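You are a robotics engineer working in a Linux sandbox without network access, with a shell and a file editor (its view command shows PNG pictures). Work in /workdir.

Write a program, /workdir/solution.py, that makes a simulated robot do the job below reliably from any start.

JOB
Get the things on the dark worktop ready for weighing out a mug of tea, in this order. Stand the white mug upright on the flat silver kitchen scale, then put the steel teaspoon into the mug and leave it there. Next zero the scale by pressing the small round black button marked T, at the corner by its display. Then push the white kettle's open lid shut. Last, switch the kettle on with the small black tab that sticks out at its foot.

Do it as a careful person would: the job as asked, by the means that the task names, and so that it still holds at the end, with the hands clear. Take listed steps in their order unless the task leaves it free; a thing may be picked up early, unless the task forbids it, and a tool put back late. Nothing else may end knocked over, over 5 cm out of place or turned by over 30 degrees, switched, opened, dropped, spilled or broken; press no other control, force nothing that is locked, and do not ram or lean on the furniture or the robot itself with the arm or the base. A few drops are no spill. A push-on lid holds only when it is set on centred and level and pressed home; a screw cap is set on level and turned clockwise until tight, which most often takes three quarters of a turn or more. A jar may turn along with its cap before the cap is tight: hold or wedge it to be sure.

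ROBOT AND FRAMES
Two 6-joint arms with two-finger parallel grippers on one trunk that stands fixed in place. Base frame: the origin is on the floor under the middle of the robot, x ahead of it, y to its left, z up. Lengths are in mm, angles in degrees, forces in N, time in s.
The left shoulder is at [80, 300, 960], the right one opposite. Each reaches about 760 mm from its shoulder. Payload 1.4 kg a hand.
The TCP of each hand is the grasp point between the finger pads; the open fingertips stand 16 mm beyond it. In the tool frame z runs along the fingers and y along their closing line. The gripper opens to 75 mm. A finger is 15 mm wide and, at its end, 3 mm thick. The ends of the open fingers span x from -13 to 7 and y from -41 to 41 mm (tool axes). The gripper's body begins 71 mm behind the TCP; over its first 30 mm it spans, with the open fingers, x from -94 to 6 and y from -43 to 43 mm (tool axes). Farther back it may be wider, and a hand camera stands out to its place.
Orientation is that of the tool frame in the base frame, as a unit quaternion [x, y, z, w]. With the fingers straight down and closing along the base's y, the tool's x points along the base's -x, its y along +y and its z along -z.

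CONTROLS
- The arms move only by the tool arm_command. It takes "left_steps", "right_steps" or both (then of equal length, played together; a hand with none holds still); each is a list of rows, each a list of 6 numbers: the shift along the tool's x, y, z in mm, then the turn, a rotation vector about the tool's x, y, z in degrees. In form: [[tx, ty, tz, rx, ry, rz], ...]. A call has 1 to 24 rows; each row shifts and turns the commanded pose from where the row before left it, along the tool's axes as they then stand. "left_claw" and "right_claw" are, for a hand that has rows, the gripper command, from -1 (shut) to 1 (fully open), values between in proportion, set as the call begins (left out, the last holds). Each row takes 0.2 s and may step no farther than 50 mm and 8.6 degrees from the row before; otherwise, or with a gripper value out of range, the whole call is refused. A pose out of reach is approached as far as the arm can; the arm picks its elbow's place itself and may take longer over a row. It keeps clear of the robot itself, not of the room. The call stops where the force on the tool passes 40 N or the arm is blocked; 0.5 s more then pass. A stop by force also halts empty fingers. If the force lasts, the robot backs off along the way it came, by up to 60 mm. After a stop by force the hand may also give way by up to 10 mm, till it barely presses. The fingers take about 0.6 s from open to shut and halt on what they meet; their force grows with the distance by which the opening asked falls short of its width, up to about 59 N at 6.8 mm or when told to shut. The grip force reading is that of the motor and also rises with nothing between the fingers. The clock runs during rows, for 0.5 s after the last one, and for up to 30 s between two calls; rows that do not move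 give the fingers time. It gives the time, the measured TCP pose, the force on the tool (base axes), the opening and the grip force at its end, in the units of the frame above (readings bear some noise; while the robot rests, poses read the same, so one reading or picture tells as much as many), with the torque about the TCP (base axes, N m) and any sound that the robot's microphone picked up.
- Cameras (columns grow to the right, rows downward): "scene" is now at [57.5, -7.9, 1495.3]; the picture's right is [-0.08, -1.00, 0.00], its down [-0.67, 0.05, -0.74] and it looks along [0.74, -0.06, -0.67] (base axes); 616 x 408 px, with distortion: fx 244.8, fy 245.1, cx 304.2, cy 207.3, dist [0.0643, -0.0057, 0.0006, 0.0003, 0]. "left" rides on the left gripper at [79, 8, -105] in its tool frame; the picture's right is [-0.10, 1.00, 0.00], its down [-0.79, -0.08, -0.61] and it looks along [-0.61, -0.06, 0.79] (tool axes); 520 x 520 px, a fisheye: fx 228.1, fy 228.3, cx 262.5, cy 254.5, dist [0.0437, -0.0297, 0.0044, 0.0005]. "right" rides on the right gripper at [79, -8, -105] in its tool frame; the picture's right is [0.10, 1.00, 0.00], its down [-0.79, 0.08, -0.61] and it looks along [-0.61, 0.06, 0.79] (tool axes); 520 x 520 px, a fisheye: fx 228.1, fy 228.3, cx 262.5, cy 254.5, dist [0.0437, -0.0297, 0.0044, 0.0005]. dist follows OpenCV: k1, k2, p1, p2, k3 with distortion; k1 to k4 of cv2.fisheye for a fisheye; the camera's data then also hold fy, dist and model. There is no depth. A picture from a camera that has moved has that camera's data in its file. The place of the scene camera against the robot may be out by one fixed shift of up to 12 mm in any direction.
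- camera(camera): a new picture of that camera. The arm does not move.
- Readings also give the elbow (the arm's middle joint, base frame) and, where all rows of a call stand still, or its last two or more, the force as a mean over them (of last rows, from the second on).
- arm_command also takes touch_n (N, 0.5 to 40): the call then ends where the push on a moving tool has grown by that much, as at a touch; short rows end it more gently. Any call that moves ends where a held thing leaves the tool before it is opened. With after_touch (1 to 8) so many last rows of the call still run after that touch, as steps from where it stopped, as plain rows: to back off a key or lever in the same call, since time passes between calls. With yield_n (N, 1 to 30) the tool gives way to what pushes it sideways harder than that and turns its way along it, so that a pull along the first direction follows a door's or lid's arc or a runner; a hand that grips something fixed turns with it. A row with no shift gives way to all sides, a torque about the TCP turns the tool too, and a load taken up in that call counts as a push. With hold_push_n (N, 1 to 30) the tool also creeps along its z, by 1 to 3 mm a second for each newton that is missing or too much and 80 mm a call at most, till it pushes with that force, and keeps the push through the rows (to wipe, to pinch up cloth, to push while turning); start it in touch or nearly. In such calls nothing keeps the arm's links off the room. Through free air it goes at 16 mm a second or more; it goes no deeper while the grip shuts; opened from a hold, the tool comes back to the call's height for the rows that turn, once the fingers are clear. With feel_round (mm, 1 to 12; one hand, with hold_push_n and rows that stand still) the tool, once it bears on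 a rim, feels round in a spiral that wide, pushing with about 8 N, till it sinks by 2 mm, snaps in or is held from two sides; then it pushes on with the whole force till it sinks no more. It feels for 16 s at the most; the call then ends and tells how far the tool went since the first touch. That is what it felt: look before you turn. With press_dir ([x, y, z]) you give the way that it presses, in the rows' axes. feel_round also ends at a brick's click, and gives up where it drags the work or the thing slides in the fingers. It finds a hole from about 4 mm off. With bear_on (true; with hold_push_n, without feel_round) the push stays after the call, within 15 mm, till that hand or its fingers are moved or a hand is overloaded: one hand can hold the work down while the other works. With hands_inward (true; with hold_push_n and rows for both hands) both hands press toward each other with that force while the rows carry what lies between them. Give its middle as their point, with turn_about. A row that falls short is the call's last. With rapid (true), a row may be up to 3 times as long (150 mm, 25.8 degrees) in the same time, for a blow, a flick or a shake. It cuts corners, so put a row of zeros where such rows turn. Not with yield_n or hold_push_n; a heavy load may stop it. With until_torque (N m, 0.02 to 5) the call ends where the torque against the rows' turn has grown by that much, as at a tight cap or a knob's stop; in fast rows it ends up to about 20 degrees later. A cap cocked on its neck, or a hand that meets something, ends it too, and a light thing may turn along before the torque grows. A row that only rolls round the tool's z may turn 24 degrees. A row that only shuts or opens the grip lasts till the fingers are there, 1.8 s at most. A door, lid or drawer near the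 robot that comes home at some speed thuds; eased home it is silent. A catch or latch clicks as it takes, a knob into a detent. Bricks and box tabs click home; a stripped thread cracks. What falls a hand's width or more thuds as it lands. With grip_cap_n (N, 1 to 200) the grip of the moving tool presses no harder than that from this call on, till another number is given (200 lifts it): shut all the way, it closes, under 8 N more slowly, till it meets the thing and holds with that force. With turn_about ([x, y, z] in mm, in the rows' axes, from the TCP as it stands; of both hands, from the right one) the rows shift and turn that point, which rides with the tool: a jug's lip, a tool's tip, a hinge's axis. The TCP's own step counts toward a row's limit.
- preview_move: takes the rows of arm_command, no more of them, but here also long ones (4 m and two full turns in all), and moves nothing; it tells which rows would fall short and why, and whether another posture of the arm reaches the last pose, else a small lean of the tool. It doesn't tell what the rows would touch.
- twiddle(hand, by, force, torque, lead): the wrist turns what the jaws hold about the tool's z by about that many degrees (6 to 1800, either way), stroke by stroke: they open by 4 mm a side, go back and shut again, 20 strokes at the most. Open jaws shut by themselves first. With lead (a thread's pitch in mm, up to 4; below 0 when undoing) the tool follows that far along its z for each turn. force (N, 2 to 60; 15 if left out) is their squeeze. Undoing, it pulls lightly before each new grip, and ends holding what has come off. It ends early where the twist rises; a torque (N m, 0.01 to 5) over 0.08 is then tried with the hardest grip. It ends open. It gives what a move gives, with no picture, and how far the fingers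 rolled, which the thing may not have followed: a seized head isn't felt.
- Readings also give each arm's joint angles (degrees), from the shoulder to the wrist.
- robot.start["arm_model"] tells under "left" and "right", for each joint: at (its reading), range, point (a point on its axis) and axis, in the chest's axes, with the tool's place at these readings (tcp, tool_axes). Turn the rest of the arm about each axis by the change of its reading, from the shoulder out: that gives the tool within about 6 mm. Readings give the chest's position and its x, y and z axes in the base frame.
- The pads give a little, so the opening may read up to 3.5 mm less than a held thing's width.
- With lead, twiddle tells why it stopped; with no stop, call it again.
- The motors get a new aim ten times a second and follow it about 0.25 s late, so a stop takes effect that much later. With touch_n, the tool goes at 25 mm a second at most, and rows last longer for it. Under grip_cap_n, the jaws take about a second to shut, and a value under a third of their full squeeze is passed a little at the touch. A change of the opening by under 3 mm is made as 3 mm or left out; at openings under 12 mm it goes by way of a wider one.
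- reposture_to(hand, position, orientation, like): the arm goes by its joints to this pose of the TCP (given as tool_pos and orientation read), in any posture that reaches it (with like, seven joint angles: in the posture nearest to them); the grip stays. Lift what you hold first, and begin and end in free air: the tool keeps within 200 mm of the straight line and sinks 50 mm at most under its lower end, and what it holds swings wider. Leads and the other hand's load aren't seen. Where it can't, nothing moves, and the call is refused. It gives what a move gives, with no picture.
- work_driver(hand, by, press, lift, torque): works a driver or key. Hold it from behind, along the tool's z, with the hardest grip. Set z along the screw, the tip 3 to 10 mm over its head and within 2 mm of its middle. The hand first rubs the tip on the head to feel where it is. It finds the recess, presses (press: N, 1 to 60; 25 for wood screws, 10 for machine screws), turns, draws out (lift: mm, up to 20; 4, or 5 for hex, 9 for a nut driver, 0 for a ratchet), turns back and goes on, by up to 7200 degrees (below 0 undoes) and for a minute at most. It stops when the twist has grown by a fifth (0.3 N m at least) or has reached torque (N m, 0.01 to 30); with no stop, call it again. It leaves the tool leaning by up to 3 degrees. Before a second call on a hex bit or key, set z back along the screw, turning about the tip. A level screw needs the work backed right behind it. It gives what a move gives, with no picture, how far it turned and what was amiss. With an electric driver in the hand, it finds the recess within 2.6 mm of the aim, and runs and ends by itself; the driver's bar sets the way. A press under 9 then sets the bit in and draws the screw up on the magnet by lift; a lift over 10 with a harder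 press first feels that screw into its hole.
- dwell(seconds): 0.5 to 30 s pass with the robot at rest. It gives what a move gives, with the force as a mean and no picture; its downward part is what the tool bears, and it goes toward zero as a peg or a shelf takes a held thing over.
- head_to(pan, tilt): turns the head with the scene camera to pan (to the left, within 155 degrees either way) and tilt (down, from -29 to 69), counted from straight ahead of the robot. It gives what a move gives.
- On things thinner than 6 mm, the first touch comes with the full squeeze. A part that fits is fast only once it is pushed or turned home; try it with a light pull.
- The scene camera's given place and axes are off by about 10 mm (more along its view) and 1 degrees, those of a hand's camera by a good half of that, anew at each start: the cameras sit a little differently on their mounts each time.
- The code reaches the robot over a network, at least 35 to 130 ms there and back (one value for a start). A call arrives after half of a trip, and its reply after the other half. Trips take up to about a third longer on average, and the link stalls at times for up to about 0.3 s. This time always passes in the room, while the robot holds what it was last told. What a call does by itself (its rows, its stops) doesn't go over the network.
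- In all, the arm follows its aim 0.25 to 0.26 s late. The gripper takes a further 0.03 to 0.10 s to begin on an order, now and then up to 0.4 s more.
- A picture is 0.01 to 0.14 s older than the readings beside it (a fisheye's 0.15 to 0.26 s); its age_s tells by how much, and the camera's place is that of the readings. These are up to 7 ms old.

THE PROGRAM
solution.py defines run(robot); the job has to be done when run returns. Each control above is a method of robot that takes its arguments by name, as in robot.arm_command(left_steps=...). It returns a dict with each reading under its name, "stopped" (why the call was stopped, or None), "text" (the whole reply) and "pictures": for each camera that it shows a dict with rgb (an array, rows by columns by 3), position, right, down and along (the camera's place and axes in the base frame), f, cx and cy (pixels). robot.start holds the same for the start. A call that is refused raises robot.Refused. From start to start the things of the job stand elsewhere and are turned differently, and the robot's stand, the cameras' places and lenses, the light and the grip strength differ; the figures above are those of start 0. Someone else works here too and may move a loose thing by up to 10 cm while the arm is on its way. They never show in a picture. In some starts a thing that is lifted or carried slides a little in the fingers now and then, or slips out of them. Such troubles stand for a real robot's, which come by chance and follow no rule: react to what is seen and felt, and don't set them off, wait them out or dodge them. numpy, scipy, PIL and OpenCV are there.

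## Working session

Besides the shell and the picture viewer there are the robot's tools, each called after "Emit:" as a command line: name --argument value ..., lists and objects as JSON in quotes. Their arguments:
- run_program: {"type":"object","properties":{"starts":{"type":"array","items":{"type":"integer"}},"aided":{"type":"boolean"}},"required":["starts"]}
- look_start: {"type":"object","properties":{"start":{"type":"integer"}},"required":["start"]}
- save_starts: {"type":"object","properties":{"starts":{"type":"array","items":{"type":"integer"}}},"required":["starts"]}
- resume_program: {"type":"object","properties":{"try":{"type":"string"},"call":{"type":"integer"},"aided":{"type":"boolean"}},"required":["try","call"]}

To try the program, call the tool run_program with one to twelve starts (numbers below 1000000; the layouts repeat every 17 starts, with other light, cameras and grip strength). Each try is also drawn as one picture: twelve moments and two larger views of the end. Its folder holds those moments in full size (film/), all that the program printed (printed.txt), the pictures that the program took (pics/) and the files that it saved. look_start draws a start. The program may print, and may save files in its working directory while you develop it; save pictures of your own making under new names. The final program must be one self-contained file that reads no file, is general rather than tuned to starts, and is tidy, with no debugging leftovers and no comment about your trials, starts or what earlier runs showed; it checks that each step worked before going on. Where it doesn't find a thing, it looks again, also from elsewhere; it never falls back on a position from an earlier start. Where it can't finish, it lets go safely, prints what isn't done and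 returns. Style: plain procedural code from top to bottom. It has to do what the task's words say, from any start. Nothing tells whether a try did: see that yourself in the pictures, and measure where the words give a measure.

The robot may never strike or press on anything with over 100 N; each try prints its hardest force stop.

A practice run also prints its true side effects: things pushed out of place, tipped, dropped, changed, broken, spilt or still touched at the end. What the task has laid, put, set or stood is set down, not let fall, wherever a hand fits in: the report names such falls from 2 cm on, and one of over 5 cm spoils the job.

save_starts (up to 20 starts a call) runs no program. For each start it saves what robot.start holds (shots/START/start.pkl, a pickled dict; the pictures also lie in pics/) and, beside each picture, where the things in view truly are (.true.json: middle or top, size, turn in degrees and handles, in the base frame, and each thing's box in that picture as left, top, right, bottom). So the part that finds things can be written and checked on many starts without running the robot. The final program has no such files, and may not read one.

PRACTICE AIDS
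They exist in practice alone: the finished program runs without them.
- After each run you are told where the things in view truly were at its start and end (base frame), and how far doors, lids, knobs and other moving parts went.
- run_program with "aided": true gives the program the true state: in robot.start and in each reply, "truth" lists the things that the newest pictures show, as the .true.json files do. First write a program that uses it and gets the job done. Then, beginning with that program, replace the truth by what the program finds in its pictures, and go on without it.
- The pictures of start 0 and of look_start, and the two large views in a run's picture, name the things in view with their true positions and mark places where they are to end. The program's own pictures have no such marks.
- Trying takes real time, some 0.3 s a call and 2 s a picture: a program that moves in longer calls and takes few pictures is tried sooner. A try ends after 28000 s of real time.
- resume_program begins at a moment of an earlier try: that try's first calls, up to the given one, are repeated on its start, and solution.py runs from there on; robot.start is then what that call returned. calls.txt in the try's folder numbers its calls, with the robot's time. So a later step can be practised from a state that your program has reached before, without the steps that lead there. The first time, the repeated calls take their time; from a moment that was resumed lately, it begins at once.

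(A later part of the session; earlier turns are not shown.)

```bash
cd /workdir && cat dev/p4.py dev/p5.py
```

```text
# ---------------------------------------------------------------- moving

FAST, GENTLE, SLOW = (35.0, 7.0), (14.0, 3.0), (5.0, 1.5)  # mm and degrees a row
STILL = [[0.0] * 6]
SHARES = np.linspace(0, 1, 25)[:, None]
NO_LOAD = (FINGERTIP, 0 * UP)


def hand_points(width):
    """Points on the fingers (their tips first), the gripper's body, the wrist and the camera, in the tool frame."""
    w = width / 2
    half = np.array([[7, w + 3, 16], [-4, w + 3, 16], [7, w + 11, -20], [-30, w + 9, -20], [7, w + 25, -50],
                     [-55, w + 25, -45], [-100, w + 10, -58], [6, 60, -78], [-45, 60, -78], [-94, 55, -78], [6, 0, -78],
                     [-94, 40, -110], [-10, 30, -150], [-80, 30, -150], [-10, 30, -220], [-80, 30, -220],
                     [45, 12, -124], [86, 20, -106], [100, 20, -121], [86, 20, -136]])
    return np.stack([half, half * [1, -1, 1]], 1).reshape(-1, 3)


def posts(pose, parts):
    """Upright cylinders (x, y, radius, top), given as (distance, yaw, radius, height) about a thing."""
    return [(*apply(pose, out * heading(yaw))[:2], radius, pose[2, 3] + height) for out, yaw, radius, height in parts]


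def clearance(job, points, ignore=()):
    """The least distance from each set of points to the worktop and to what stands on it."""
    standing = []
    if job.kettle is not None:
        standing += posts(job.kettle, [(0, 0, 92, 30), (0, 0, 80, 218), (112, 0, 25, 205), (85, 180, 25, 218),
                                       (112, TAB_YAW, 18, 44)])
        if not job.lid_shut:
            standing += posts(job.kettle, [(62, 0, 60, 335)])
    if job.mug is not None and "mug" not in ignore:
        standing += posts(job.mug, [(0, 0, 40, MUG_HEIGHT), (60, 0, 18, 90)] + [(0, 0, 60, 145)] * job.spoon_in)
    if job.spoon is not None and "spoon" not in ignore and not job.spoon_in:
        standing += posts(job.spoon, [(45, 0, 24, 14), (10, 0, 12, 14), (-20, 0, 14, 10), (-55, 0, 16, 8)])
    z = points[..., 2]
    least = z - (-np.inf if "top" in ignore else job.top)
    for x, y, radius, top in standing:
        least = np.minimum(least, np.maximum(np.hypot(points[..., 0] - x, points[..., 1] - y) - radius, z - top))
    if job.scale is not None and "scale" not in ignore:
        outside = np.abs(apply(invert(job.scale), points) + 50 * UP) - [*SCALE_HALF, 50]
        least = np.minimum(least, np.where(("top" in ignore) & (outside[..., 2] > -2), np.inf, outside.max(-1)))
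    return least.min(-1)


def strain(job, hand, poses):
    """0 for poses well within an arm's range, up to 1 for each joint near a limit, infinite beyond."""
    joints = joints_of(hand, poses) - job.bias[hand]
    spare = np.minimum(joints - JOINT_LOW, JOINT_HIGH - joints)
    return np.where(spare.min(-1) < 0, np.inf, (np.maximum(1 - spare / 14, 0) ** 2).sum(-1))


def crowding(job, costs, poses, points, margin, ignore=()):
    """Adds to the costs of poses for how near their points come to anything."""
    costs, possible = costs.copy(), np.isfinite(costs)
    free = clearance(job, apply(poses[possible], points), ignore)
    costs[possible] += np.where(free < margin, np.inf, np.maximum(1 - (free - margin) / 20, 0) ** 2)
    return costs


def line(start, goal):
    return nudge(start, SHARES * gap(start, goal))


def sweep(hand, stations):
    """Poses along even turns of the joints through these sets of joint angles."""
    return pose_of(hand, np.vstack([np.linspace(a, b, 25) for a, b in zip(stations, stations[1:])]))


def rows_along(path, speed):
    """Rows for arm_command that ease in and out along a path of poses, in calls that fit."""
    steps = gap(path[:-1], path[1:])
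    effort = (np.linalg.norm(steps.reshape(-1, 2, 3), axis=2) / speed).max(1)
    effort = np.r_[0, np.cumsum(effort + 1e-6)]
    calls = int(effort[-1] // 17) + 1
    count = int(effort[-1] / calls + 4)
    pace = np.minimum(np.minimum(np.arange(count), np.arange(count)[::-1]) + 1, 3)
    done = np.r_[0, np.cumsum(np.tile(pace, calls))] / pace.sum() / calls
    at = np.interp(done * effort[-1], effort, np.arange(len(path)))
    index = np.minimum(at.astype(int), len(steps) - 1)
    poses = nudge(path[index], steps[index] * (at - index)[:, None])
    return gap(np.eye(4), invert(poses[:-1]) @ poses[1:]).reshape(calls, count, 6).tolist()


def command(job, hand, rows, **options):
    job.reply = job.robot.arm_command(**{hand + "_steps": rows}, **options)
    if job.reply["stopped"]:
        job.aim[hand], job.load[hand] = read_pose(job, hand), NO_LOAD
    return not job.reply["stopped"]


def steer(job, hand, aims, speed):
    """Takes the commanded pose along a path, as far as the wrist bends; tells whether nothing stopped it."""
    joints = joints_of(hand, aims)
    joints[:, 3:] = np.clip(joints[:, 3:], -WRIST_STOPS, WRIST_STOPS)
    aims = pose_of(hand, joints)
    calls = rows_along(np.concatenate([job.aim[hand][None], aims]), speed)
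    job.aim[hand] = aims[-1]
    return all(command(job, hand, rows + STILL) for rows in calls)


def lag(job, hand):
    """How far the hand trails its aim, beyond what its load accounts for."""
    return gap(braced(hand, read_pose(job, hand), *job.load[hand]), job.aim[hand])


def follow(job, hand, path, speed, fresh=False):
    """Moves along a path that begins at the hand, which keeps its lag or, if fresh, sheds it on the way."""
    lags = lag(job, hand) * np.linspace(1, 1 - fresh, len(path))[:, None]
    return steer(job, hand, nudge(braced(hand, as_read(job, hand, path), *job.load[hand]), lags), speed)


def move(job, hand, goal, speed=GENTLE):
    return follow(job, hand, line(true_pose(job, hand), goal), speed)


def miss(job, hand, goal):
    return np.linalg.norm(origin(goal) - origin(true_pose(job, hand)))


def settle(job, hand, goal, within=2.5):
    """Asks again for the rest of the way, of which friction keeps a part; tells whether the hand got there."""
    for _ in range(4):
        rest = gap(true_pose(job, hand), goal)
        if np.linalg.norm(rest.reshape(2, 3), axis=1).max() < within or not move(job, hand, nudge(goal, -0.15 * rest)):
            break
    return miss(job, hand, goal) < 8


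def exert(job, hand, force, point=FINGERTIP):
    """Lets a point of the tool bear upward with a force or, below zero, press down."""
    here, trailing = read_pose(job, hand), lag(job, hand)
    job.load[hand] = (point, force * UP)
    return steer(job, hand, line(job.aim[hand], nudge(braced(hand, here, *job.load[hand]), trailing)), GENTLE)


def set_fingers(job, hand, width, squeeze=200):
    command(job, hand, STILL * 7, grip_cap_n=squeeze, **{hand + "_claw": 2 * width / FULL_OPENING - 1})


def travel(job, hand, goal):
    """Swings an empty hand to a pose by the shortest of several ways that keeps clear of everything."""
    ends, points = np.array([true_pose(job, hand), goal]), hand_points(opening(job, hand))
    need = min(25, clearance(job, apply(ends, points)).min() - 3)
    first, last = joints_of(hand, ends)
    ways = []
    for rise, back in ((0, 0), (40, 0), (40, 60), (90, 40), (90, 120), (150, 80), (150, 180), (220, 200)):
        raised = shift(rise * UP - back * unit((origin(ends) - shoulder(hand)) * [1, 1, 0])) @ ends
        between = np.clip(joints_of(hand, raised) - job.bias[hand], JOINT_LOW, JOINT_HIGH) + job.bias[hand]
        path = sweep(hand, [first, *between, last] if rise else [first, last])
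        ways.append((min(clearance(job, apply(path, points)).min(), need), path))
    free, path = max(ways, key=lambda way: way[0])
    if free < min(need, 5):
        raise Stuck("there is no free way for the %s arm" % hand)
    job.drift[hand] = np.zeros(6)
    if not follow(job, hand, path, FAST, fresh=True):
        raise Stuck("the %s arm met something on its way" % hand)
    if np.linalg.norm(lag(job, hand)[:3]) > 20:
        job.aim[hand] = read_pose(job, hand)


def park(job, hand):
    rest = shift([300, 480 * SIDE[hand], job.top + 150]) @ pointing(25 * SIDE[hand], 30)
    if np.linalg.norm(origin(true_pose(job, hand)) - origin(rest)) > 50:
        travel(job, hand, rest)


def reach(job, hand, goal):
    """Takes an empty hand to a pose, with the other one out of the way."""
    park(job, "left" if hand == "right" else "right")
    travel(job, hand, goal)


def cheapest(costs, what):
    """The index of the least cost; an infinite one means that it can't be done."""
    if not np.isfinite(costs).any():
        raise Stuck("neither arm can " + what)
    return np.unravel_index(np.argmin(costs), np.shape(costs))


def nearer_hand(point):
    return min(SIDE, key=lambda hand: np.linalg.norm(point - shoulder(hand)))


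def look_at(job, hand, target, aside=0, far=210, slope=55):
    """A picture of a spot, from as near as can be to this distance, slope and angle to the arm's own direction."""
    swing, tip, distance, tilt = combinations(aside * np.array([1, 0.6, 0.3]) + [0, 15, -15], np.arange(25, 80, 10),
                                              far * np.array([1, 1.2, 1.5, 1.9, 2.4]), np.arange(15, 80, 10))
    yaw = bearing(target - shoulder(hand)) + swing
    poses = shift(target) @ pointing(yaw, 90 - tip) @ shift(-UP * distance[:, None])
    poses = shift(origin(poses)) @ pointing(yaw, tilt) @ shift(-origin(job.mount[hand]))
    costs = (strain(job, hand, poses) + np.abs(swing - aside) / 30 + np.abs(tip - slope) / 20 + 2 * distance / far
             + np.where((tip + tilt > 66) & (tip + tilt < 105), np.abs(tip + tilt - 85) / 60, np.inf))
    reach(job, hand, poses[cheapest(crowding(job, costs, poses, hand_points(FULL_OPENING), 25), "look there")])
    return look(job, hand)


def steepest(job, hand, point, least_tilt):
    """The pose at a point, heading away from the shoulder, that looks down as far as the arm allows."""
    poses = shift(point) @ pointing(bearing(point - shoulder(hand)), np.arange(least_tilt, 80.0, 4))
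    return poses[np.isfinite(strain(job, hand, poses)).argmax()]


def survey(job, forward, height, sideways):
    """Pictures of the whole worktop, from the head and from three places with each hand."""
    for hand in SIDE:
        park(job, hand)
    views = [look(job, None)]
    for hand, stations in (("left", (330, 180, 30)), ("right", (-430, -260, -90))):
        for y in stations:
            travel(job, hand, steepest(job, hand, np.array([forward, y + sideways, job.top + height]), 28))
            views.append(look(job, hand))
        park(job, hand)
    return views


def begin(robot):
    """What the program knows; the worktop's height is a first guess, which the map replaces."""
    job = SimpleNamespace(robot=robot, reply=robot.start, top=905.0, keys=[], edges=None, mount={},
                          kettle=None, scale=None, mug=None, spoon=None,
                          rakes=0, scale_moved=False, spoon_in=False, lid_shut=False)
    job.bias = {hand: np.zeros(6) for hand in SIDE}
    job.drift = {hand: np.zeros(6) for hand in SIDE}
    job.aim = {hand: read_pose(job, hand) for hand in SIDE}
    job.load = {hand: NO_LOAD for hand in SIDE}
    return job


# ---------------------------------------------------------------- planning a transfer

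BACK_OFF, LIFT, HOVER, ATTEMPTS = 70.0, 38.0, 16.0, 12
OPENINGS = {"mug": 46.0, "spoon": 32.0}  # of the fingers, as they come and go
WEIGHTS = {"mug": 3.0, "spoon": 0.25}  # N
SQUEEZES = {"mug": 200.0, "spoon": 18.0}  # N, as a cap on the grip
BERTHS = {"mug": 26.0, "spoon": 32.0}  # the room wished for while carrying


def outline(thing):
    """Points on a thing, in its own frame."""
    if thing == "spoon":
        middle, half = spoon_shape()
        return np.vstack([(middle + half)[::5], (middle - half)[::5]])
    ring = MUG_RADIUS * heading(np.arange(0, 360, 30.0))
    return np.vstack([ring, ring + MUG_HEIGHT * UP, [[62, 0, 26], [77, 0, 50]]])


def mug_grips():
    """Pinches of the mug's wall, away from its handle: the tool's pose on it as gripped and as held, and a cost."""
    angle, side, tilt = combinations(np.arange(60, 301, 15), (90, -90), (35, 45, 55, 63))
    end = 11 * np.cos(np.radians(tilt))
    depth = (36 - end) / np.tan(np.radians(tilt))
    tip = ((MUG_RADIUS - MUG_WALL / 2) * heading(angle) + (18 - end)[:, None] * heading(angle + side)
           + (MUG_HEIGHT - depth)[:, None] * UP)
    grips = shift(tip) @ pointing(angle + side, tilt) @ shift(-FINGERTIP)
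    return grips, grips, np.maximum(1.5 - np.abs(wrap(angle)) / 70, 0) + np.interp(tilt, (45, 55, 63), (0, 0.4, 4))


def spoon_grips():
    """Pinches of the spoon's handle: the tool's pose on it before and after the fingers line it up, and a cost."""
    along, aside, yaw, tilt, lean, askew = combinations((-25, 0), (0, 9, -9), (0, 180), (-12, 0, 12, 24, 35, 45),
                                                        (0, 12, -12, 24, -24), (0, 20, -20, 40, -40))
    held = turn(X, lean) @ pointing(yaw, tilt) @ shift([-2, 0, -11])
    held = shift(-UP * apply(held, hand_points(6)[:4])[..., 2].min(1, keepdims=True)) @ held
    pinch = shift(along[:, None] * X)
    costs = (lean / 13) ** 2 + (askew / 20) ** 2 + np.abs(aside) / 4 + (along + 25) / 20
    return pinch @ turn(UP, askew) @ shift(aside[:, None] * Y) @ held, pinch @ held, costs


def mug_goals(job):
    """Poses of the mug on the pan, each with a pose to come to it from, and a cost."""
    off, direction, yaw = combinations((0, 9, 18), np.arange(0, 360, 60), np.arange(0, 360, 15))
    goals = job.scale @ shift(PAN + off[:, None] * heading(direction)) @ turn(UP, yaw)
    by_button = np.maximum(1 - np.abs(wrap(yaw - bearing(BUTTON - PAN))) / 70, 0)
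    return goals, shift(LIFT * UP) @ goals, (off / 18) ** 2 + by_button


def spoon_goals(job):
    """Poses of the spoon, bowl down and just off the mug's floor, each with one over the rim, and a cost."""
    lean, direction, spin = combinations((4, 12, 20, 28), np.arange(0, 360, 30), np.arange(0, 360, 15))
    upright = turn(UP, direction) @ turn(Y, lean) @ turn(UP, spin) @ turn(Y, 90) @ shift(-SPOON_TIP)
    low = (MUG_FLOOR + 13) * UP - 32 * np.tan(np.radians(lean))[:, None] * heading(direction)
    high = (MUG_HEIGHT + 20) * UP
    return shift(origin(job.mug) + low) @ upright, shift(origin(job.mug) + high) @ upright, (lean / 18) ** 2


def work_cost(job, hand, thing, tools, above=None, width=None):
    """The cost of gripping or letting go at these poses, and of coming and going."""
    above = shift(LIFT * UP) @ tools if above is None else above
    costs = strain(job, hand, tools)
    possible = np.isfinite(costs)
    behind = tools[possible] @ shift(-BACK_OFF * UP)
    costs[possible] += (strain(job, hand, above[possible]) + strain(job, hand, behind)) / 2
    points = hand_points(OPENINGS[thing] if width is None else width)
    costs = crowding(job, costs, tools, points[4:], 7, (thing,))
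    return crowding(job, costs, tools, points[:4], 4, (thing, "top"))


def way_cost(job, thing, starts, ends):
    """The cost of carrying a thing between these poses; the mug should have a low, straight way."""
    change = gap(starts, ends) * [1, 1, 0, 1, 1, 1]
    costs = nothing = np.zeros(len(change))
    for share in np.linspace(0.15, 1, 8) if thing == "mug" else ():
        poses = nudge(shift(LIFT * UP) @ starts, share * change)
        costs = np.maximum(costs, crowding(job, nothing, poses, outline(thing), 4, (thing, "top", "spoon")))
    return costs + np.linalg.norm(change[:, :2], axis=1) / 1000


def free_spots(job, thing):
    """Poses on the worktop, clear of its edge and of all else, at which a thing may be put down, and a cost."""
    x, y, yaw = combinations(np.arange(390, 660, 25), np.arange(-450, 251, 25), np.arange(0, 360, 20))
    spots = shift(np.column_stack([x, y, 0 * x + job.top])) @ turn(UP, yaw)
    middle, rim = inland(job, origin(spots)), inland(job, apply(spots, outline(thing))).min(1)
    costs = np.where((middle > 50) & (rim > 20), 2.5 + 12 * np.maximum(1 - middle / 85, 0) ** 2, np.inf)
    costs = crowding(job, costs, spots, outline(thing), 14, (thing, "top"))
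    return spots[np.isfinite(costs)], costs[np.isfinite(costs)]


def new_plan(kind, cost, hand, grip, held, goal, entry=None):
    """A move of a thing: "final" to where it belongs, a "hop" to a better spot, or a "rake" into reach.

    grip and held are poses of the tool in the thing's frame; the thing comes down from entry to goal.
    """
    entry = shift(LIFT * UP) @ goal if entry is None else entry
    return SimpleNamespace(kind=kind, cost=cost, hand=hand, grip=grip, held=held, goal=goal, entry=entry)


def plan_rake(job, hand):
    """Shut fingertips, set down behind the spoon's handle, draw it toward the arm."""
    along, behind, swing, tilt = combinations(np.arange(-60, 50, 6), (14, 9, 4), (0, 15, -15, 30, -30),
                                              (30, 38, 44, 49, 53))
    toward = unit(apply(invert(job.spoon), shoulder(hand))[:2])[1]
    tips = apply(job.spoon, along[:, None] * X - np.sign(toward) * behind[:, None] * Y)
    tools = shift(tips) @ pointing(bearing(tips - shoulder(hand)) + swing, tilt) @ shift(-FINGERTIP)
    pull = shift(70 * np.sign(toward) * job.spoon[:3, 1])
    costs = np.abs(along + 30) / 40 + (14 - behind) / 8 + np.abs(swing) / 60 + 10 * max(0.6 - abs(toward), 0)
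    for poses in (tools, pull @ tools):
        costs += work_cost(job, hand, "spoon", poses, shift(HOVER * UP) @ poses, 0) / 3
    costs[inland(job, apply(pull, tips)) < 55] = np.inf
    grip = invert(job.spoon) @ tools[costs.argmin()]
    return new_plan("rake", 7 + job.rakes + costs.min(), hand, grip, grip, pull @ job.spoon)


def plan_transfer(job, thing):
    """The next move of a thing: to its goal if one arm can take it there, or else to a spot from which one can."""
    start = getattr(job, thing)
    grips, held, grip_cost = mug_grips() if thing == "mug" else spoon_grips()
    goals, entries, goal_cost = mug_goals(job) if thing == "mug" else spoon_goals(job)
    holds, hold = np.unique(held, axis=0, return_inverse=True)
    spots, spot_cost = free_spots(job, thing)
    plans, take, onward = [], {}, np.inf
    for hand in SIDE:
        take[hand] = grip_cost + work_cost(job, hand, thing, start @ grips)
        finish = goal_cost + work_cost(job, hand, thing, goals @ holds[:, None], entries @ holds[:, None])[hold.ravel()]
        costs = take[hand][:, None] + finish + way_cost(job, thing, start, goals)
        g, n = np.unravel_index(costs.argmin(), costs.shape)
        plans.append(new_plan("final", costs.min(), hand, grips[g], held[g], goals[n], entries[n]))
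        rest = grip_cost + finish.min(1)
        for g in np.argsort(rest)[:60]:
            onward = np.minimum(onward, rest[g] + work_cost(job, hand, thing, spots @ grips[g]))
    over_goal = shift(origin(goals[0]) - origin(spots)) @ spots
    spot_cost += way_cost(job, thing, start, spots) + onward + way_cost(job, thing, spots, over_goal)
    for hand in SIDE:
        for g in np.argsort(take[hand])[:40]:
            costs = take[hand][g] + spot_cost + work_cost(job, hand, thing, spots @ held[g])
            plans.append(new_plan("hop", costs.min(), hand, grips[g], held[g], spots[costs.argmin()]))
        if thing == "spoon":
            plans.append(plan_rake(job, hand))
    return plans[cheapest([plan.cost for plan in plans], "move the " + thing)[0]]


def carrying_path(job, thing, plan, start):
    """The best of many arcs from a pose of the hand to the plan's entry: clear, low, and over the worktop."""
    bulge = np.column_stack(combinations(*[np.arange(-150, 151, 50)] * 2, (0, 25, 60, 110, 170, 240)))
    bulges, change = shift(2 * SHARES * (1 - SHARES) * bulge[:, None]), gap(start, plan.entry @ plan.held)
    arcs = np.vstack([bulges @ nudge(start, SHARES ** [1, 1, 1, pace, pace, pace] * change) for pace in (1, 0.6, 1.6)])
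    load = apply(invert(plan.held), outline(thing))
    strains = np.minimum(strain(job, plan.hand, arcs), 100).mean(1)
    free = clearance(job, apply(arcs, np.vstack([hand_points(10), load])), (thing,))
    overhang = np.maximum(1 - inland(job, apply(arcs, load)).min(-1) / 90, 0)
    costs = strains + (30 * np.maximum(1 - free / BERTHS[thing], 0) ** 2 + 10 * overhang ** 2).mean(1)
    costs += np.tile(np.linalg.norm(bulge, axis=1), 3) / 150 + np.where(free.min(1) < min(free[0, 0] - 3, 8), np.inf, 0)
    return arcs[cheapest(costs, "carry the " + thing)]
```

```bash
cd /workdir && cat dev/p6.py
```

```text
# ---------------------------------------------------------------- looking for things and carrying them

def looks_round(job, target, asides=(0, 45, -45), **options):
    return [look_at(job, nearer_hand(target), target, aside, **options) for aside in asides]


def find_spoon(job, views, low, high):
    """The spoon's pose; a doubtful match counts only if it holds in pictures of that very spot."""
    for score, pose in spoon_matches(job, views, low, high)[:2]:
        if 0.88 < score < 1.3:
            spot = origin(pose)
            score, pose = spoon_matches(job, looks_round(job, spot, (25, -25, 0)), spot[:2] - 30, spot[:2] + 30)[0]
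        if score > 1.05:
            return pose
    return None


def search(job, thing, near, views=None):
    """Finds a thing anew: round where it should be, from several sides, and failing that all over the worktop."""
    find = {"mug": find_mug, "spoon": find_spoon, "scale": find_scale, "kettle": find_kettle}[thing]
    found = None
    if near is not None:
        views = views or looks_round(job, near if thing == "spoon" else near + 30 * UP)
        found = find(job, views, near[:2] - 150, near[:2] + 150)
    for stations in ((490, 175, 50), (460, 200, -30)):
        if found is None:
            found = find(job, survey(job, *stations)[1:], *WORKTOP)
    if found is None:
        raise Stuck("the %s was not found" % thing)
    setattr(job, thing, found)


def seen_in_place(job, thing, view):
    """The thing's pose by a close view, or None if it doesn't show where it was."""
    if thing == "spoon":
        score = max(fit_spoon([view], job.spoon, overturned)[0] for overturned in (False, True))
        return job.spoon if score > 0.7 else None
    score, foot = find_round([view], around(origin(job.mug), 120, 5.0), MUG_SHAPE, 1)
    return frame(foot, job.mug[:3, :3]) if score > 0.3 and np.linalg.norm(foot - origin(job.mug)) < 15 else None


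def approach(job, thing):
    """Plans a thing's next move and brings the hand up to it, looking for it anew if it doesn't show there."""
    confirmed = False
    for _ in range(ATTEMPTS):
        plan, start = plan_transfer(job, thing), getattr(job, thing)
        reach(job, plan.hand, start @ plan.grip @ shift(-BACK_OFF * UP))
        seen = seen_in_place(job, thing, look(job, plan.hand))
        if seen is not None or confirmed:
            setattr(job, thing, start if seen is None else seen)
            return plan
        search(job, thing, origin(start))
        confirmed = np.linalg.norm(origin(getattr(job, thing)) - origin(start)) < 15
    raise Stuck("the %s does not stay where it is seen" % thing)


def let_go(job, hand, width):
    exert(job, hand, 0)
    for step in (14, width):
        set_fingers(job, hand, step)
    move(job, hand, shift(10 * UP) @ true_pose(job, hand) @ shift(-BACK_OFF * UP))
    set_fingers(job, hand, FULL_OPENING)


def set_down(job, hand, thing, tool):
    if holding(job, hand) and move(job, hand, shift(-3 * UP) @ tool, SLOW):
        exert(job, hand, -0.5 * (thing == "mug"), job.load[hand][0])


def grasp(job, thing, plan):
    """Grips the thing and lifts it a little; tells whether it sits well, and puts it back if it has slid."""
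    hand, tool = plan.hand, getattr(job, thing) @ plan.grip
    set_fingers(job, hand, OPENINGS[thing])
    settle(job, hand, tool @ shift(-BACK_OFF * UP), 4)
    ready = tool if thing == "mug" else shift(12 * UP) @ tool
    move(job, hand, ready)
    if miss(job, hand, ready) > 15 or not settle(job, hand, ready):
        return False
    if thing == "spoon":
        move(job, hand, shift(-5 * UP) @ tool, SLOW)
        exert(job, hand, -1)
    set_fingers(job, hand, 0, SQUEEZES[thing])
    width = opening(job, hand)
    if holding(job, hand):
        exert(job, hand, WEIGHTS[thing], origin(invert(plan.held)))
        if move(job, hand, shift(LIFT * UP) @ tool, SLOW):
            settle(job, hand, shift(LIFT * UP) @ tool, 5)
    if opening(job, hand) < width - 2:
        set_down(job, hand, thing, tool)
        return False
    return holding(job, hand)


def deliver(job, thing, plan):
    """Carries the held thing to the plan's goal and lowers it; the mug goes back if the scale has been moved."""
    hand, entry, goal = plan.hand, plan.entry @ plan.held, plan.goal @ plan.held
    follow(job, hand, carrying_path(job, thing, plan, true_pose(job, hand)), GENTLE, fresh=True)
    view = look(job, hand)
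    if not holding(job, hand):
        return
    if thing == "mug" and plan.kind == "final" and scale_has_moved(job, [view, look(job, None)]):
        goal = job.mug @ plan.held
        entry, job.scale_moved = shift(LIFT * UP) @ goal, True
        move(job, hand, entry)
    settle(job, hand, entry, 3)
    set_down(job, hand, thing, goal)


def rake(job, plan):
    """Draws the spoon along the worktop with the shut fingertips."""
    hand, tool = plan.hand, job.spoon @ plan.grip
    job.rakes += 1
    set_fingers(job, hand, 0)
    move(job, hand, shift(HOVER * UP) @ tool)
    if settle(job, hand, shift(HOVER * UP) @ tool):
        move(job, hand, shift(-3 * UP) @ tool, SLOW)
        exert(job, hand, -1)
        move(job, hand, plan.goal @ plan.grip, SLOW)
        exert(job, hand, 0)
    move(job, hand, shift(35 * UP) @ true_pose(job, hand) @ shift(-30 * UP))
    set_fingers(job, hand, FULL_OPENING)


def transfer(job, thing):
    """One try at moving a thing to its goal or toward it; returns the spot over which it left the hand."""
    plan = approach(job, thing)
    if plan.kind == "rake":
        rake(job, plan)
        return (origin(job.spoon) + origin(plan.goal)) / 2
    if grasp(job, thing, plan):
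        deliver(job, thing, plan)
    left = true_pose(job, plan.hand) @ invert(plan.held)
    spot = resting(job, origin(left))
    if thing == "mug":
        job.mug = shift(spot) @ turn(UP, bearing(left[:3, 0]))
    let_go(job, plan.hand, OPENINGS[thing])
    return spot


def press_pose(job, point, yaws, tilts):
    """The hand and pose that best put the shut fingertips on a point, the first yaw and tilt being the wish."""
    yaw, tilt = combinations(yaws, tilts)
    poses = shift(point) @ pointing(yaw, tilt) @ shift(-FINGERTIP)
    wish = np.abs(wrap(yaw - yaws[0])) / 90 + np.abs(tilt - tilts[0]) / 20
    costs = [crowding(job, wish + strain(job, hand, poses) + strain(job, hand, shift(35 * UP) @ poses), poses,
                      hand_points(0)[4:], 8) for hand in SIDE]
    h, n = cheapest(costs, "reach the control")
    return list(SIDE)[h], poses[n]


def press(job, hand, tool, force):
    """Presses straight down with the shut fingertips at this pose, and draws back."""
    set_fingers(job, hand, 0)
    move(job, hand, shift(10 * UP) @ tool)
    if settle(job, hand, shift(10 * UP) @ tool, 2):
        move(job, hand, shift(-2 * UP) @ tool, SLOW)
        exert(job, hand, -force)
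        exert(job, hand, 0)
    move(job, hand, shift(35 * UP) @ tool)
    set_fingers(job, hand, FULL_OPENING)


# ---------------------------------------------------------------- the steps

def map_the_worktop(job):
    for hand in SIDE:
        move(job, hand, shift([-30, 0, 95]) @ true_pose(job, hand), FAST)
    job.reply = job.robot.head_to(pan=-10, tilt=45)
    for stations in ((470, 180, 0), (440, 200, 40), (480, 170, -40)):
        job.keys, job.kettle, job.scale = [], None, None
        views = survey(job, *stations)
        job.mount = {hand: camera_mount([view for view in views if view["hand"] == hand]) for hand in SIDE}
        if build_map(job, views) and build_map(job, views):
            job.kettle, job.scale = find_kettle(job, views, *WORKTOP), find_scale(job, views, *WORKTOP)
        if job.kettle is not None and job.scale is not None:
            job.mug = find_mug(job, views, *WORKTOP)
            job.spoon = spoon_matches(job, views[1:], *WORKTOP)[0][1]
            return
    raise Stuck("the kettle and the scale were not both found")


def stand_mug_on_scale(job):
    if job.mug is None:
        search(job, "mug", None)
    for _ in range(ATTEMPTS):
        spot = transfer(job, "mug")
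        if job.scale_moved:
            job.scale_moved = False
            search(job, "scale", origin(job.scale))
        search(job, "mug", spot)
        if mug_is_on_pan(job):
            return
    raise Stuck("the mug would not get onto the scale")


def put_spoon_in_mug(job):
    spot = None if job.spoon is None else origin(job.spoon)
    for _ in range(ATTEMPTS):
        search(job, "spoon", spot)
        spot = transfer(job, "spoon")
        if np.linalg.norm(spot - origin(job.mug)) > 90:
            continue
        job.spoon_in = True
        for asides in ((0, 45, -45), (-25, 10, 30)):
            views = looks_round(job, origin(job.mug) + 70 * UP, asides)
            search(job, "mug", origin(job.mug), views)
            if not mug_is_on_pan(job):
                raise Stuck("the mug is no longer on the scale")
            if spoon_is_in_mug(job, views):
                return
        job.spoon_in = False
    raise Stuck("the spoon would not get into the mug")


def zero_scale(job):
    for force in (5, 6, 7, 7):
        button = apply(job.scale, BUTTON)
        yaws = bearing(button - shoulder(nearer_hand(button))) + np.array([0, 15, -15, 30, -30, 50, -50])
        hand, tool = press_pose(job, button, yaws, (25, 35, 45))
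        reach(job, hand, shift(35 * UP) @ tool)
        score, seen = find_button([look(job, hand)], button, 12)
        if score > 0.25:
            press(job, hand, shift(seen - button) @ tool, force)
            for aside in (0, -35):
                if display_reads_zero(job, look_at(job, hand, apply(job.scale, DISPLAY), aside, far=170)):
                    return
        search(job, "scale", origin(job.scale))
    raise Stuck("the display would not read zero")


def switch_tab(job):
    return apply(job.kettle, 111 * heading(TAB_YAW) + 42 * UP)


def look_at_kettle(job):
    search(job, "kettle", origin(job.kettle), looks_round(job, switch_tab(job) + 30 * UP, (-40, 0), slope=40))


def lid_stroke(job):
    """The hand, and its way, that best take the lid down with the fingertips, beside its knob."""
    options = []
    for hand in SIDE:
        side = np.sign(apply(invert(job.kettle), shoulder(hand))[1])
        lids = job.kettle @ shift(HINGE) @ turn(Y, np.r_[107, np.linspace(85, 0, 18)])
        tips = apply(lids, np.array([-68, 30 * side, 14]))
        yaw, tilt = combinations(bearing(tips[9] - shoulder(hand)) + np.array([0, 10, -10]), np.arange(80, 116, 5))
        paths = shift(tips) @ (pointing(yaw, tilt) @ shift(-FINGERTIP))[:, None]
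        costs = strain(job, hand, paths).mean(1) + (tilt - 80) / 20 + np.abs(heading(yaw) @ job.kettle[:3, 0])
        options.append((costs.min(), hand, paths[costs.argmin()]))
    return options[cheapest([option[0] for option in options], "reach the lid")[0]][1:]


def shut_lid(job):
    for attempt in range(4):
        look_at_kettle(job)
        hand, path = lid_stroke(job)
        standoff = path[0] @ shift(-80 * UP)
        reach(job, hand, standoff)
        if attempt == 0 and not lid_stands_open(job, look(job, hand)):
            continue
        set_fingers(job, hand, 0)
        move(job, hand, path[0])
        settle(job, hand, path[0], 4)
        follow(job, hand, np.concatenate([true_pose(job, hand)[None], path[1:]]), SLOW)
        exert(job, hand, -2.5)
        down = true_pose(job, hand)[2, 3] < path[-1][2, 3] + 10
        exert(job, hand, 0)
        for pose in (shift(30 * UP) @ path[-1], path[-1] @ shift(-110 * UP), standoff):
            move(job, hand, pose)
        job.lid_shut = down and not lid_stands_open(job, look(job, hand))
        set_fingers(job, hand, FULL_OPENING)
        if job.lid_shut:
            return
    raise Stuck("the lid would not shut")


def switch_kettle_on(job):
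    for force in (5, 6, 7, 7):
        look_at_kettle(job)
        tab = switch_tab(job)
        yaws = bearing(origin(job.kettle) - tab) + np.array([0, 15, -15, 30, -30, 45, -45])
        hand, tool = press_pose(job, tab, yaws, (40, 45, 50, 55))
        standoff = shift(35 * UP) @ tool @ shift(-20 * UP)
        reach(job, hand, standoff)
        look(job, hand)
        press(job, hand, tool, force)
        move(job, hand, standoff)
        if lamp_is_lit(job, look(job, hand)) or lamp_is_lit(job, look_at(job, hand, tab, far=170, slope=40)):
            return
    raise Stuck("the kettle's lamp would not light")


def withdraw(job, hand):
    """Lowers whatever a hand still holds till it bears on something, lets go, and parks the hand."""
    if holding(job, hand):
        for _ in range(25):
            if lag(job, hand)[2] < -18 or not move(job, hand, shift(-12 * UP) @ true_pose(job, hand), SLOW):
                break
        let_go(job, hand, OPENINGS["spoon"])
    park(job, hand)


def run(robot):
    job = begin(robot)
    to_do = {"stand the mug on the scale": stand_mug_on_scale,
             "put the spoon into the mug": put_spoon_in_mug,
             "zero the scale": zero_scale,
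             "shut the kettle's lid": shut_lid,
             "switch the kettle on": switch_kettle_on}
    try:
        map_the_worktop(job)
        for name in list(to_do):
            to_do[name](job)
            del to_do[name]
    except (Stuck, robot.Refused, ValueError, cv2.error) as reason:
        print("Stopped: %s. Not done: %s." % (reason, ", ".join(to_do)))
    for hand in SIDE:
        try:
            withdraw(job, hand)
        except (Stuck, robot.Refused) as reason:
            print("The %s hand is not parked: %s." % (hand, reason))
```

```bash
cd /workdir && cat dev/debug.py && cat dev/load.py && cat dev/drop.py && cat dev/mc.py && cat dev/hdata.py && ls runs | tail -30
```

```text
# ======== development logging (not part of the final program)
import pickle as _pk, time as _tm, traceback as _tb, functools as _ft
_LOG, _VIEWS, _STACK, _JOB = [], [], [], []
def _n(v, d=0):
    return " ".join(("%." + str(d) + "f") % x for x in np.ravel(v))
def _p(pose):
    return "None" if pose is None else "[%s yaw %.0f]" % (_n(origin(pose)), bearing(pose[:3, 0]))
def _say(s):
    _LOG.append("  " * len(_STACK) + s)
def _wrap(name, before=None, after=None):
    f = globals()[name]
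    def g(*a, **k):
        _say(name + " " + (before(*a, **k) if before else ""))
        _STACK.append(name); t = _tm.process_time()
        try:
            r = f(*a, **k)
        finally:
            _STACK.pop()
        if after: _say("= " + after(r, *a, **k) + " (%.1fs)" % (_tm.process_time() - t))
        return r
    globals()[name] = g
_CALLS = [0]
def _count(robot):
    class R:
        Refused, start = robot.Refused, robot.start
        def __getattr__(self, n):
            def f(**k):
                _CALLS[0] += 1
                return getattr(robot, n)(**k)
            return f
    return R()
_command, _look, _run, _begin, _follow = command, look, run, begin, follow
def command(job, hand, rows, **o):
    r = _command(job, hand, rows, **o); q = job.reply; width = (o[hand + '_claw'] + 1) * 37.5 if hand + '_claw' in o else None
    extra = [l for l in q["text"].splitlines() if not l.startswith(("left", "right", "chest", "head pan", "t:", "stopped"))]
    _say("#%d t%.0f %s %s tip[%s] F%s lag[%s] w%.1f g%.0f %s %s" % (_CALLS[0], q["t"], hand[0], "" if width is None else "W%d" % width, _n(apply(true_pose(job, hand), FINGERTIP) - job.top * UP, 1),
         _n(q[hand + "_contact_force"][2]), _n(lag(job, hand)), opening(job, hand), q[hand + "_grasp_force"], q["stopped"] or "", (" ".join(extra) + " " + str(q.get("sound", "")))[:300]))
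    return r
def follow(job, hand, path, speed, **o):
    r = _follow(job, hand, path, speed, **o)
    _LOG[-1] += " miss[%s]" % _n(gap(path[-1], true_pose(job, hand))[:3])
    return r
_exert = exert
def exert(job, hand, force, *a):
    r = _exert(job, hand, force, *a)
    _LOG[-1] += " EXERT %.1f" % force
    return r
def look(job, hand):
    v = _look(job, hand); v["tag"] = "/".join(_STACK); v["call"] = _CALLS[0]
    if hand: v["width"] = opening(job, hand)
    v["state"] = {k: getattr(job, k, None) for k in ("mug", "spoon", "scale", "kettle")}
    _VIEWS.append(v); _say("#%d LOOK %d %s drift[%s]" % (_CALLS[0], len(_VIEWS) - 1, hand, _n(job.drift[hand], 1) if hand else ""))
    return v
def begin(robot):
    _JOB.append(_begin(_count(robot))); return _JOB[0]
_wrap("map_the_worktop", after=lambda r, j: "top %.1f kettle %s scale %s mug %s spoon %s" % (j.top, _p(j.kettle), _p(j.scale), _p(j.mug), _p(j.spoon)))
_wrap("plan_transfer", lambda j, t: t + _p(getattr(j, t)), lambda r, j, t: "%s final=%s cost %.1f goal %s J[%s] -> J[%s]" % (r.hand, r.kind, r.cost, _p(r.goal), _n(joints_of(r.hand, getattr(j, t) @ r.grip)), _n(joints_of(r.hand, r.goal @ r.held))))
_wrap("search", lambda j, w, n, *a: w + (" near " + _n(n) if n is not None else ""), lambda r, j, w, *a: _p(getattr(j, w)))
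_wrap("spoon_matches", None, lambda r, *a: " ".join("%.2f%s" % (s, _p(p)) for s, p in r[:2]))
_wrap("seen_in_place", None, lambda r, *a: _p(r))
for _f in ("grasp", "rake", "deliver", "scale_has_moved", "spoon_is_in_mug", "display_reads_zero", "lid_stands_open", "lamp_is_lit"): _wrap(_f, None, lambda r, *a: str(r))
for _f in ("stand_mug_on_scale", "put_spoon_in_mug", "zero_scale", "shut_lid", "switch_kettle_on", "press", "survey"): _wrap(_f)
def run(robot):
    try:
        _run(robot)
    except Exception:
        print(_tb.format_exc()[-700:])
    job = _JOB[0]
    keep = ("rgb", "hand", "place", "given", "joints", "mount", "f", "fy", "cx", "cy", "dist", "model", "tag", "width", "position", "right", "down", "along", "call", "state")
    job.robot = job.keys = job.reply = None
    _pk.dump((job, [{k: v[k] for k in keep if k in v} for v in _VIEWS], None), open("data.pkl", "wb"))
    open("log.txt", "w").write("\n".join(_LOG) + "\n")
import pickle,glob,time,warnings,sys
for f in sorted(glob.glob('dev/p[1-9].py')): exec(open(f).read())
np.set_printoptions(precision=1,suppress=True,linewidth=220)
def revive(v):
    n=new_view(v,v['hand'],v['given']@invert(v['mount']) if v['hand'] else None,v.get('width',75)); n.update(v); return n
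def load(run):
    job,V,T=pickle.load(open(f'{run}/data.pkl','rb'))
    return job,[revive(v) for v in V],T
RUNS=sorted(glob.glob('runs/00[78]_*'),key=lambda r:int(r.split('start')[1]))
def tile(ims,cols,name='v/a.png'):
    ims=list(ims)
    while len(ims)%cols: ims.append(ims[0]*0)
    cv2.imwrite(name,np.vstack([np.hstack(ims[i:i+cols]) for i in range(0,len(ims),cols)]))
def show(v,pts=None,txt=''):
    rgb=np.float32(v['rgb']); im=rgb if pts is None else pixels(rgb,project(v,pts))
    im=(np.clip(im/np.percentile(rgb,98),0,1)**.7*255).astype(np.uint8)[::-1,::-1,::-1].copy()
    cv2.putText(im,txt,(2,12),0,.45,(0,255,255)); return im


# ======== practice only: lets the spoon fall on its way to the mug
_DROPS = [0]
_deliver0 = deliver
def deliver(job, thing, plan):
    if thing == "spoon" and plan.kind == "final" and _DROPS[0] < 3:
        _DROPS[0] += 1
        path = carrying_path(job, thing, plan, true_pose(job, plan.hand))
        mid = origin(path @ invert(plan.held))
        rng = np.random.default_rng(int(job.top * 1000) + _DROPS[0])
        ok = np.flatnonzero((np.abs(apply(invert(job.scale), mid))[:, :2] < SCALE_HALF + 15).all(1) & (np.linalg.norm((mid - origin(job.mug))[:, :2], axis=1) > 60))
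        n = max(rng.choice(ok), 3) if len(ok) else 6
        follow(job, plan.hand, path[:n + 1], GENTLE)
        _say("DROP at " + _n(mid[n] - job.top * UP))
        set_fingers(job, plan.hand, 20)
        return
    return _deliver0(job, thing, plan)
exec(open('dev/load.py').read())
thing=sys.argv[1]; N=int(sys.argv[2]); rng=np.random.default_rng(int(sys.argv[3]) if len(sys.argv)>3 else 0)
tag={'mug':'stand_mug_on_scale','spoon':'put_spoon_in_mug'}[thing]
seen={}
for r in sorted(glob.glob('runs/01[23]_*')+glob.glob('runs/023_*')+glob.glob('runs/009_*')): seen[int(r.split('start')[1])%17]=r
bad=n=0; costs=[]
for lay,r in sorted(seen.items()):
    job,V,T=pickle.load(open(r+'/data.pkl','rb')); job.lid_shut=job.spoon_in=False; job.rakes=0
    v=[v for v in V if v['tag'].startswith(tag) and v['state'][thing] is not None][0]
    for k,x in v['state'].items(): setattr(job,k,x)
    base=[getattr(job,thing)]; plan=plan_transfer(job,thing)
    if plan.kind=='hop': base.append(plan.goal)
    line_=[]
    for b in base:
        for i in range(N):
            for _ in range(200):
                pose=shift(rng.uniform(50,100)*heading(rng.uniform(0,360)))@b@turn(UP,rng.uniform(-25,25))
                pts=apply(pose,outline(thing))
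                if clearance(job,pts,(thing,'top'))>4 and inland(job,pts).min()>-5: break
            else: continue
            setattr(job,thing,pose); n+=1
            try:
                p=plan_transfer(job,thing); costs.append(p.cost); line_.append('%.0f%s'%(p.cost,p.kind[0].strip('f')))
                if p.kind!='rake': carrying_path(job,thing,p,shift(LIFT*UP)@pose@p.grip)
            except Stuck as e:
                bad+=1; print('  STUCK',lay,e,origin(pose)[:2].round(),'yaw %.0f'%bearing(pose[:3,0]),'free %.0f'%clearance(job,pts,(thing,'top')),'in scale frame',apply(invert(job.scale),origin(pose))[:2].round(),'kettle d %.0f'%np.linalg.norm(origin(pose)-origin(job.kettle)))
    print(lay,r[5:],origin(base[0])[:2].round(),'yaw %.0f'%bearing(base[0][:3,0]),'%s %.1f'%(plan.kind,plan.cost),origin(plan.goal)[:2].round(),' '.join(line_),flush=True)
print(bad,'of',n,np.percentile(costs,[50,75,90,97]))
exec(open('dev/load.py').read())
import re
D=[]
for r in sorted(glob.glob('runs/02[34578]_*')):
    job,V,T=pickle.load(open(f'{r}/data.pkl','rb'))
    L=open(r+'/log.txt').read().splitlines()
    D.append((r[5:],'s',V[:7],V[7]['state']['mug'],V[7]['state']['mug']))
    for i,l in enumerate(L):
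        if re.match(r'\s*search mug near',l):
            j=next(k for k in range(i,len(L)) if L[k].strip().startswith('= ['))
            ns=[int(x.split()[2]) for x in L[i:j] if 'LOOK' in x]
            if len(ns)!=3: continue
            D.append((r[5:],'n%d'%ns[0],[V[n] for n in ns],V[ns[-1]+1]['state']['mug'],V[ns[0]]['state']['mug']))
pickle.dump(D,open('/tmp/hdata.pkl','wb'))
print(len(D))
for r,k,vs,found,prior in D:
    d=wrap(bearing(found[:3,0])-bearing(prior[:3,0]))
    if abs(d)>20: print(r,k,'found %.0f prior %.0f moved %.0f'%(bearing(found[:3,0]),bearing(prior[:3,0]),np.linalg.norm(origin(found)-origin(prior))))
027_start114
027_start115
027_start116
027_start117
027_start118
027_start119
027_start120
027_start72
028_start121
028_start122
028_start123
028_start124
028_start125
028_start126
028_start140
028_start143
028_start157
028_start160
029_start1003
029_start10091
029_start11093
029_start122
029_start2007
029_start3013
029_start4021
029_start5037
029_start6043
029_start7051
029_start8069
029_start9071
```

```bash
cd /workdir && cat runs/029_start122/log.txt | cut -c1-220 | head -80; cat dev/brief.py
```

```text
map_the_worktop 
  #1 t2 l  tip[360.2 301.1 54.2] F-2 lag[1 -0 6 0 -1 0] w74.9 g0    miss[-1 0 -6]
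  #2 t4 r  tip[259.4 -566.6 55.6] F-2 lag[0 -1 6 -1 -1 0] w74.9 g0    miss[-0 1 -6]
  survey 
    #4 t8 l  tip[301.3 479.1 131.8] F1 lag[0 2 1 0 -1 0] w74.9 g0    miss[-0 -2 -1]
    #5 t10 r  tip[300.2 -483.8 131.5] F2 lag[1 3 1 0 -1 0] w74.9 g0    miss[-1 -3 -1]
    #7 LOOK 0 None drift[]
    #8 t14 l  tip[470.3 330.7 163.9] F-4 lag[1 -1 -1 0 0 -0] w74.9 g0    miss[-1 1 1]
    #10 LOOK 1 left drift[0.0 0.0 0.0 0.0 0.0 0.0]
    #11 t18 l  tip[470.5 180.4 164.5] F-2 lag[1 -1 -2 0 0 -0] w74.9 g0    miss[-1 1 2]
    #13 LOOK 2 left drift[0.0 0.0 0.0 0.0 0.0 0.0]
    #14 t22 l  tip[472.8 30.0 165.0] F-4 lag[0 -2 -2 0 0 -0] w74.9 g0    miss[-0 2 2]
    #16 LOOK 3 left drift[0.0 0.0 0.0 0.0 0.0 0.0]
    #17 t28 l  tip[302.3 480.4 131.9] F2 lag[-1 0 1 0 -0 0] w74.9 g0    miss[1 -0 -1]
    #18 t30 r  tip[470.0 -431.5 165.1] F-2 lag[1 1 -2 -0 0 -0] w74.9 g0    miss[-1 -1 2]
    #20 LOOK 4 right drift[0.0 0.0 0.0 0.0 0.0 0.0]
    #21 t34 r  tip[471.9 -260.5 159.4] F4 lag[-1 1 3 -0 -1 0] w74.9 g0    miss[1 -1 -3]
    #23 LOOK 5 right drift[0.0 0.0 0.0 0.0 0.0 0.0]
    #24 t38 r  tip[471.2 -90.2 166.6] F-4 lag[1 1 -4 -0 0 0] w74.9 g0    miss[-1 -1 4]
    #26 LOOK 6 right drift[0.0 0.0 0.0 0.0 0.0 0.0]
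    #27 t43 r  tip[302.5 -481.6 132.3] F3 lag[-1 1 0 -0 -0 -0] w74.9 g0    miss[1 -1 -0]
  spoon_matches 
  = 1.67[567 -94 907 yaw -173] 0.92[561 416 907 yaw -81] (20.3s)
= top 906.7 kettle [762 -102 907 yaw -90] scale [635 212 925 yaw 180] mug [565 -295 907 yaw -141] spoon [567 -94 907 yaw -173] (33.7s)
stand_mug_on_scale 
  plan_transfer mug[565 -295 907 yaw -141]
  = right final=hop cost 3.8 goal [565 0 907 yaw -140] J[-1 14 100 14 20 -15] -> J[36 35 69 21 -9 7] (1.5s)
  #28 t76 r  tip[507.2 -282.0 118.6] F1 lag[1 2 -4 0 0 1] w74.9 g0    miss[-1 -2 4]
  #30 LOOK 7 right drift[-0.0 -0.9 -2.3 0.5 0.2 -0.1]
  seen_in_place 
  = [564 -296 907 yaw -141] (0.1s)
  grasp 
    #31 t80 r W46 tip[507.0 -282.2 116.1] F2 lag[1 2 -4 -0 0 0] w46.1 g0   
    #32 t83 r  tip[556.3 -256.7 70.8] F-1 lag[4 1 -1 -0 -0 -0] w46.1 g0    miss[-3 1 -3]
    #33 t84 r  tip[560.1 -257.1 73.7] F-1 lag[3 1 -1 -0 -0 -0] w46.1 g0    miss[1 0 0]
    #34 t87 r W0 tip[560.9 -257.4 74.4] F-0 lag[2 1 -1 -0 -0 0] w8.9 g57   
    #35 t89 r  tip[561.7 -257.1 76.4] F-2 lag[1 1 -4 -0 0 0] w8.6 g56    EXERT 3.0
    #36 t92 r  tip[560.4 -257.5 101.8] F-5 lag[-1 1 7 -0 -1 0] w7.4 g57    miss[2 -0 -10]
    #37 t93 r  tip[559.8 -256.9 108.2] F-6 lag[-1 0 10 -0 -1 0] w7.4 g57    miss[1 1 -2]
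  = True (0.1s)
  deliver 
    #38 t98 r  tip[608.5 -108.9 176.4] F-8 lag[-47 150 -65 1 2 -0] w7.4 g57   
    #39 t102 r  tip[561.2 39.1 109.7] F-1 lag[-1 -1 3 -0 -0 -0] w7.4 g57    miss[1 1 -3]
    #41 LOOK 8 right drift[-0.1 0.2 -6.1 -0.6 0.3 0.0]
    #42 t105 r  tip[560.7 39.5 105.1] F-3 lag[-2 -2 9 0 -1 -0] w7.4 g57    miss[1 1 -6]
    #43 t107 r  tip[559.8 38.4 112.8] F-0 lag[-2 -1 7 0 -1 -0] w7.4 g57    miss[-0 -0 2]
    #44 t110 r  tip[559.8 38.4 76.3] F-1 lag[-1 -1 2 0 -0 -0] w7.4 g57    miss[-0 -0 5]
    #45 t112 r  tip[558.6 38.0 74.6] F-2 lag[-0 -1 4 0 -0 0] w7.4 g57    EXERT -0.5
  = None (1.4s)
  #46 t114 r  tip[558.8 37.6 74.9] F1 lag[-0 -0 4 0 -0 0] w7.4 g57    EXERT 0.0
  #47 t116 r W13 tip[559.0 38.6 76.3] F-0 lag[-1 -1 2 0 -0 -0] w14.4 g0   
  #48 t118 r W46 tip[558.4 38.1 75.9] F-1 lag[-0 -1 3 0 -0 0] w46.3 g0   
  #49 t120 r  tip[509.5 14.4 126.4] F2 lag[-3 -1 2 0 -0 -0] w46.3 g0    miss[3 0 1]
  #50 t123 r W75 tip[508.3 13.9 125.9] F2 lag[-2 -1 2 0 -0 -0] w74.9 g0   
  search mug near 564 -0 907
    #51 t125 r  tip[558.2 4.8 176.4] F-4 lag[2 -0 -6 -0 1 0] w74.9 g0    miss[-2 0 6]
    #53 LOOK 9 right drift[-0.8 1.9 -3.2 -0.3 0.2 0.2]
    #54 t129 r  tip[550.9 -21.2 170.7] F2 lag[0 -1 -3 -0 0 0] w74.9 g0    miss[-0 1 3]
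    #56 LOOK 10 right drift[1.3 1.1 -3.2 0.2 0.7 0.0]
    #57 t135 r  tip[523.1 17.1 129.7] F3 lag[0 -1 6 1 -1 -0] w74.9 g0    miss[-0 1 -6]
    #59 LOOK 11 right drift[-0.1 1.9 -4.0 -1.2 -0.3 0.1]
  = [571 6 907 yaw -129] (1.3s)
  plan_transfer mug[571 6 907 yaw -129]
  = left final=final cost 0.6 goal [635 194 925 yaw -105] J[-24 37 67 22 -13 9] -> J[-5 35 67 24 -8 6] (1.2s)
  #60 t142 r  tip[527.0 -280.4 136.7] F3 lag[-221 -205 -1 15 10 -6] w74.9 g0   
  #61 t145 r  tip[303.8 -482.6 133.7] F2 lag[-2 2 -1 0 0 0] w74.9 g0    miss[2 -2 1]
  #62 t149 l  tip[556.1 67.4 115.8] F-2 lag[2 -4 -1 -0 -0 -1] w74.9 g0    miss[-2 4 1]
  #64 LOOK 12 left drift[1.0 1.0 -2.7 0.2 0.2 -0.1]
  seen_in_place 
  = [570 9 907 yaw -129] (0.1s)
  grasp 
    #65 t153 l W46 tip[557.4 68.1 113.4] F-2 lag[2 -3 -2 -0 0 -0] w46.1 g0   
    #66 t156 l  tip[601.7 29.8 74.6] F-2 lag[2 -3 -2 -0 -0 -0] w46.1 g0    miss[-0 -0 0]
    #67 t158 l W0 tip[602.1 29.8 74.7] F-1 lag[2 -3 -2 -0 0 -0] w8.9 g57   
    #68 t160 l  tip[603.3 29.3 76.0] F-4 lag[1 -2 -4 -0 0 -0] w8.9 g57    EXERT 3.0
    #69 t163 l  tip[603.3 29.6 113.6] F-5 lag[-1 -2 -6 0 1 -0] w8.6 g57    miss[1 -0 1]
  = True (0.0s)
  deliver 
    #70 t166 l  tip[629.8 104.9 131.1] F-2 lag[0 -0 -0 -0 -0 -0] w0.0 g40 stopped in row 9 (left hand): the held thing left the tool; the commanded pose is now the measured one   miss[-26 -120 1]
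    #72 LOOK 13 left drift[0.8 -0.6 -2.1 0.2 0.4 -0.3]
import sys,re,glob
for r in sorted(sum((glob.glob(a) for a in sys.argv[1:]),[])):
    L=open(r+'/log.txt').read().splitlines(); out=[]; stack={}
    for l in L:
        d=len(l)-len(l.lstrip()); t=l.strip()
        if t.startswith('#'):
            m=re.search(r' w([\d.]+) g\d+ +(.*)',t)
            if m:
                x=re.sub(r'miss\[.*?\]|EXERT \S+','',m.group(2)).strip()
                if x: out.append('<%s %s %s>'%(t.split()[0],re.search(r'tip\[.*?\]',t).group(0),re.sub(r'stopped in row \d+ \(\w+ hand\): |; the commanded.*','',x)[:70]))
                if ' W0 ' in t and stack.get(d-2,'').startswith('grasp'): out.append('w'+m.group(1))
        elif t.startswith('='):
            f=stack.get(d,'').split()[0]; v=t.split()
            if f=='plan_transfer': out.append('| %s %s%s %s'%(stack[d].split()[1][:2],v[1][0],{'final=final':'F','final=True':'F','final=rake':'RAKE'}.get(v[2],'h'),v[4]))
            elif f=='seen_in_place':
                if v[1]=='None': out.append('NOTSEEN')
            elif f in('grasp',):
                if v[1]!='True': out.append(f.upper()+'-FAIL')
            elif f=='lid_stands_open': out.append('lid:'+v[1][0])
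            elif f in('scale_has_moved',):
                if v[1]!='False': out.append(f.upper())
            elif f in('spoon_is_in_mug','display_reads_zero','lamp_is_lit'):
                if v[1]!='True': out.append('NOT-'+f)
            elif f=='map_the_worktop' and 'None' in t: out.append(t)
        elif t:
            stack[d]=t
            if t.startswith('survey') and d and not stack.get(0,'').startswith('map'): out.append('SURVEY')
    print(r.split('/')[1],' '.join(out), open(r+'/printed.txt').read()[:300].strip())
```

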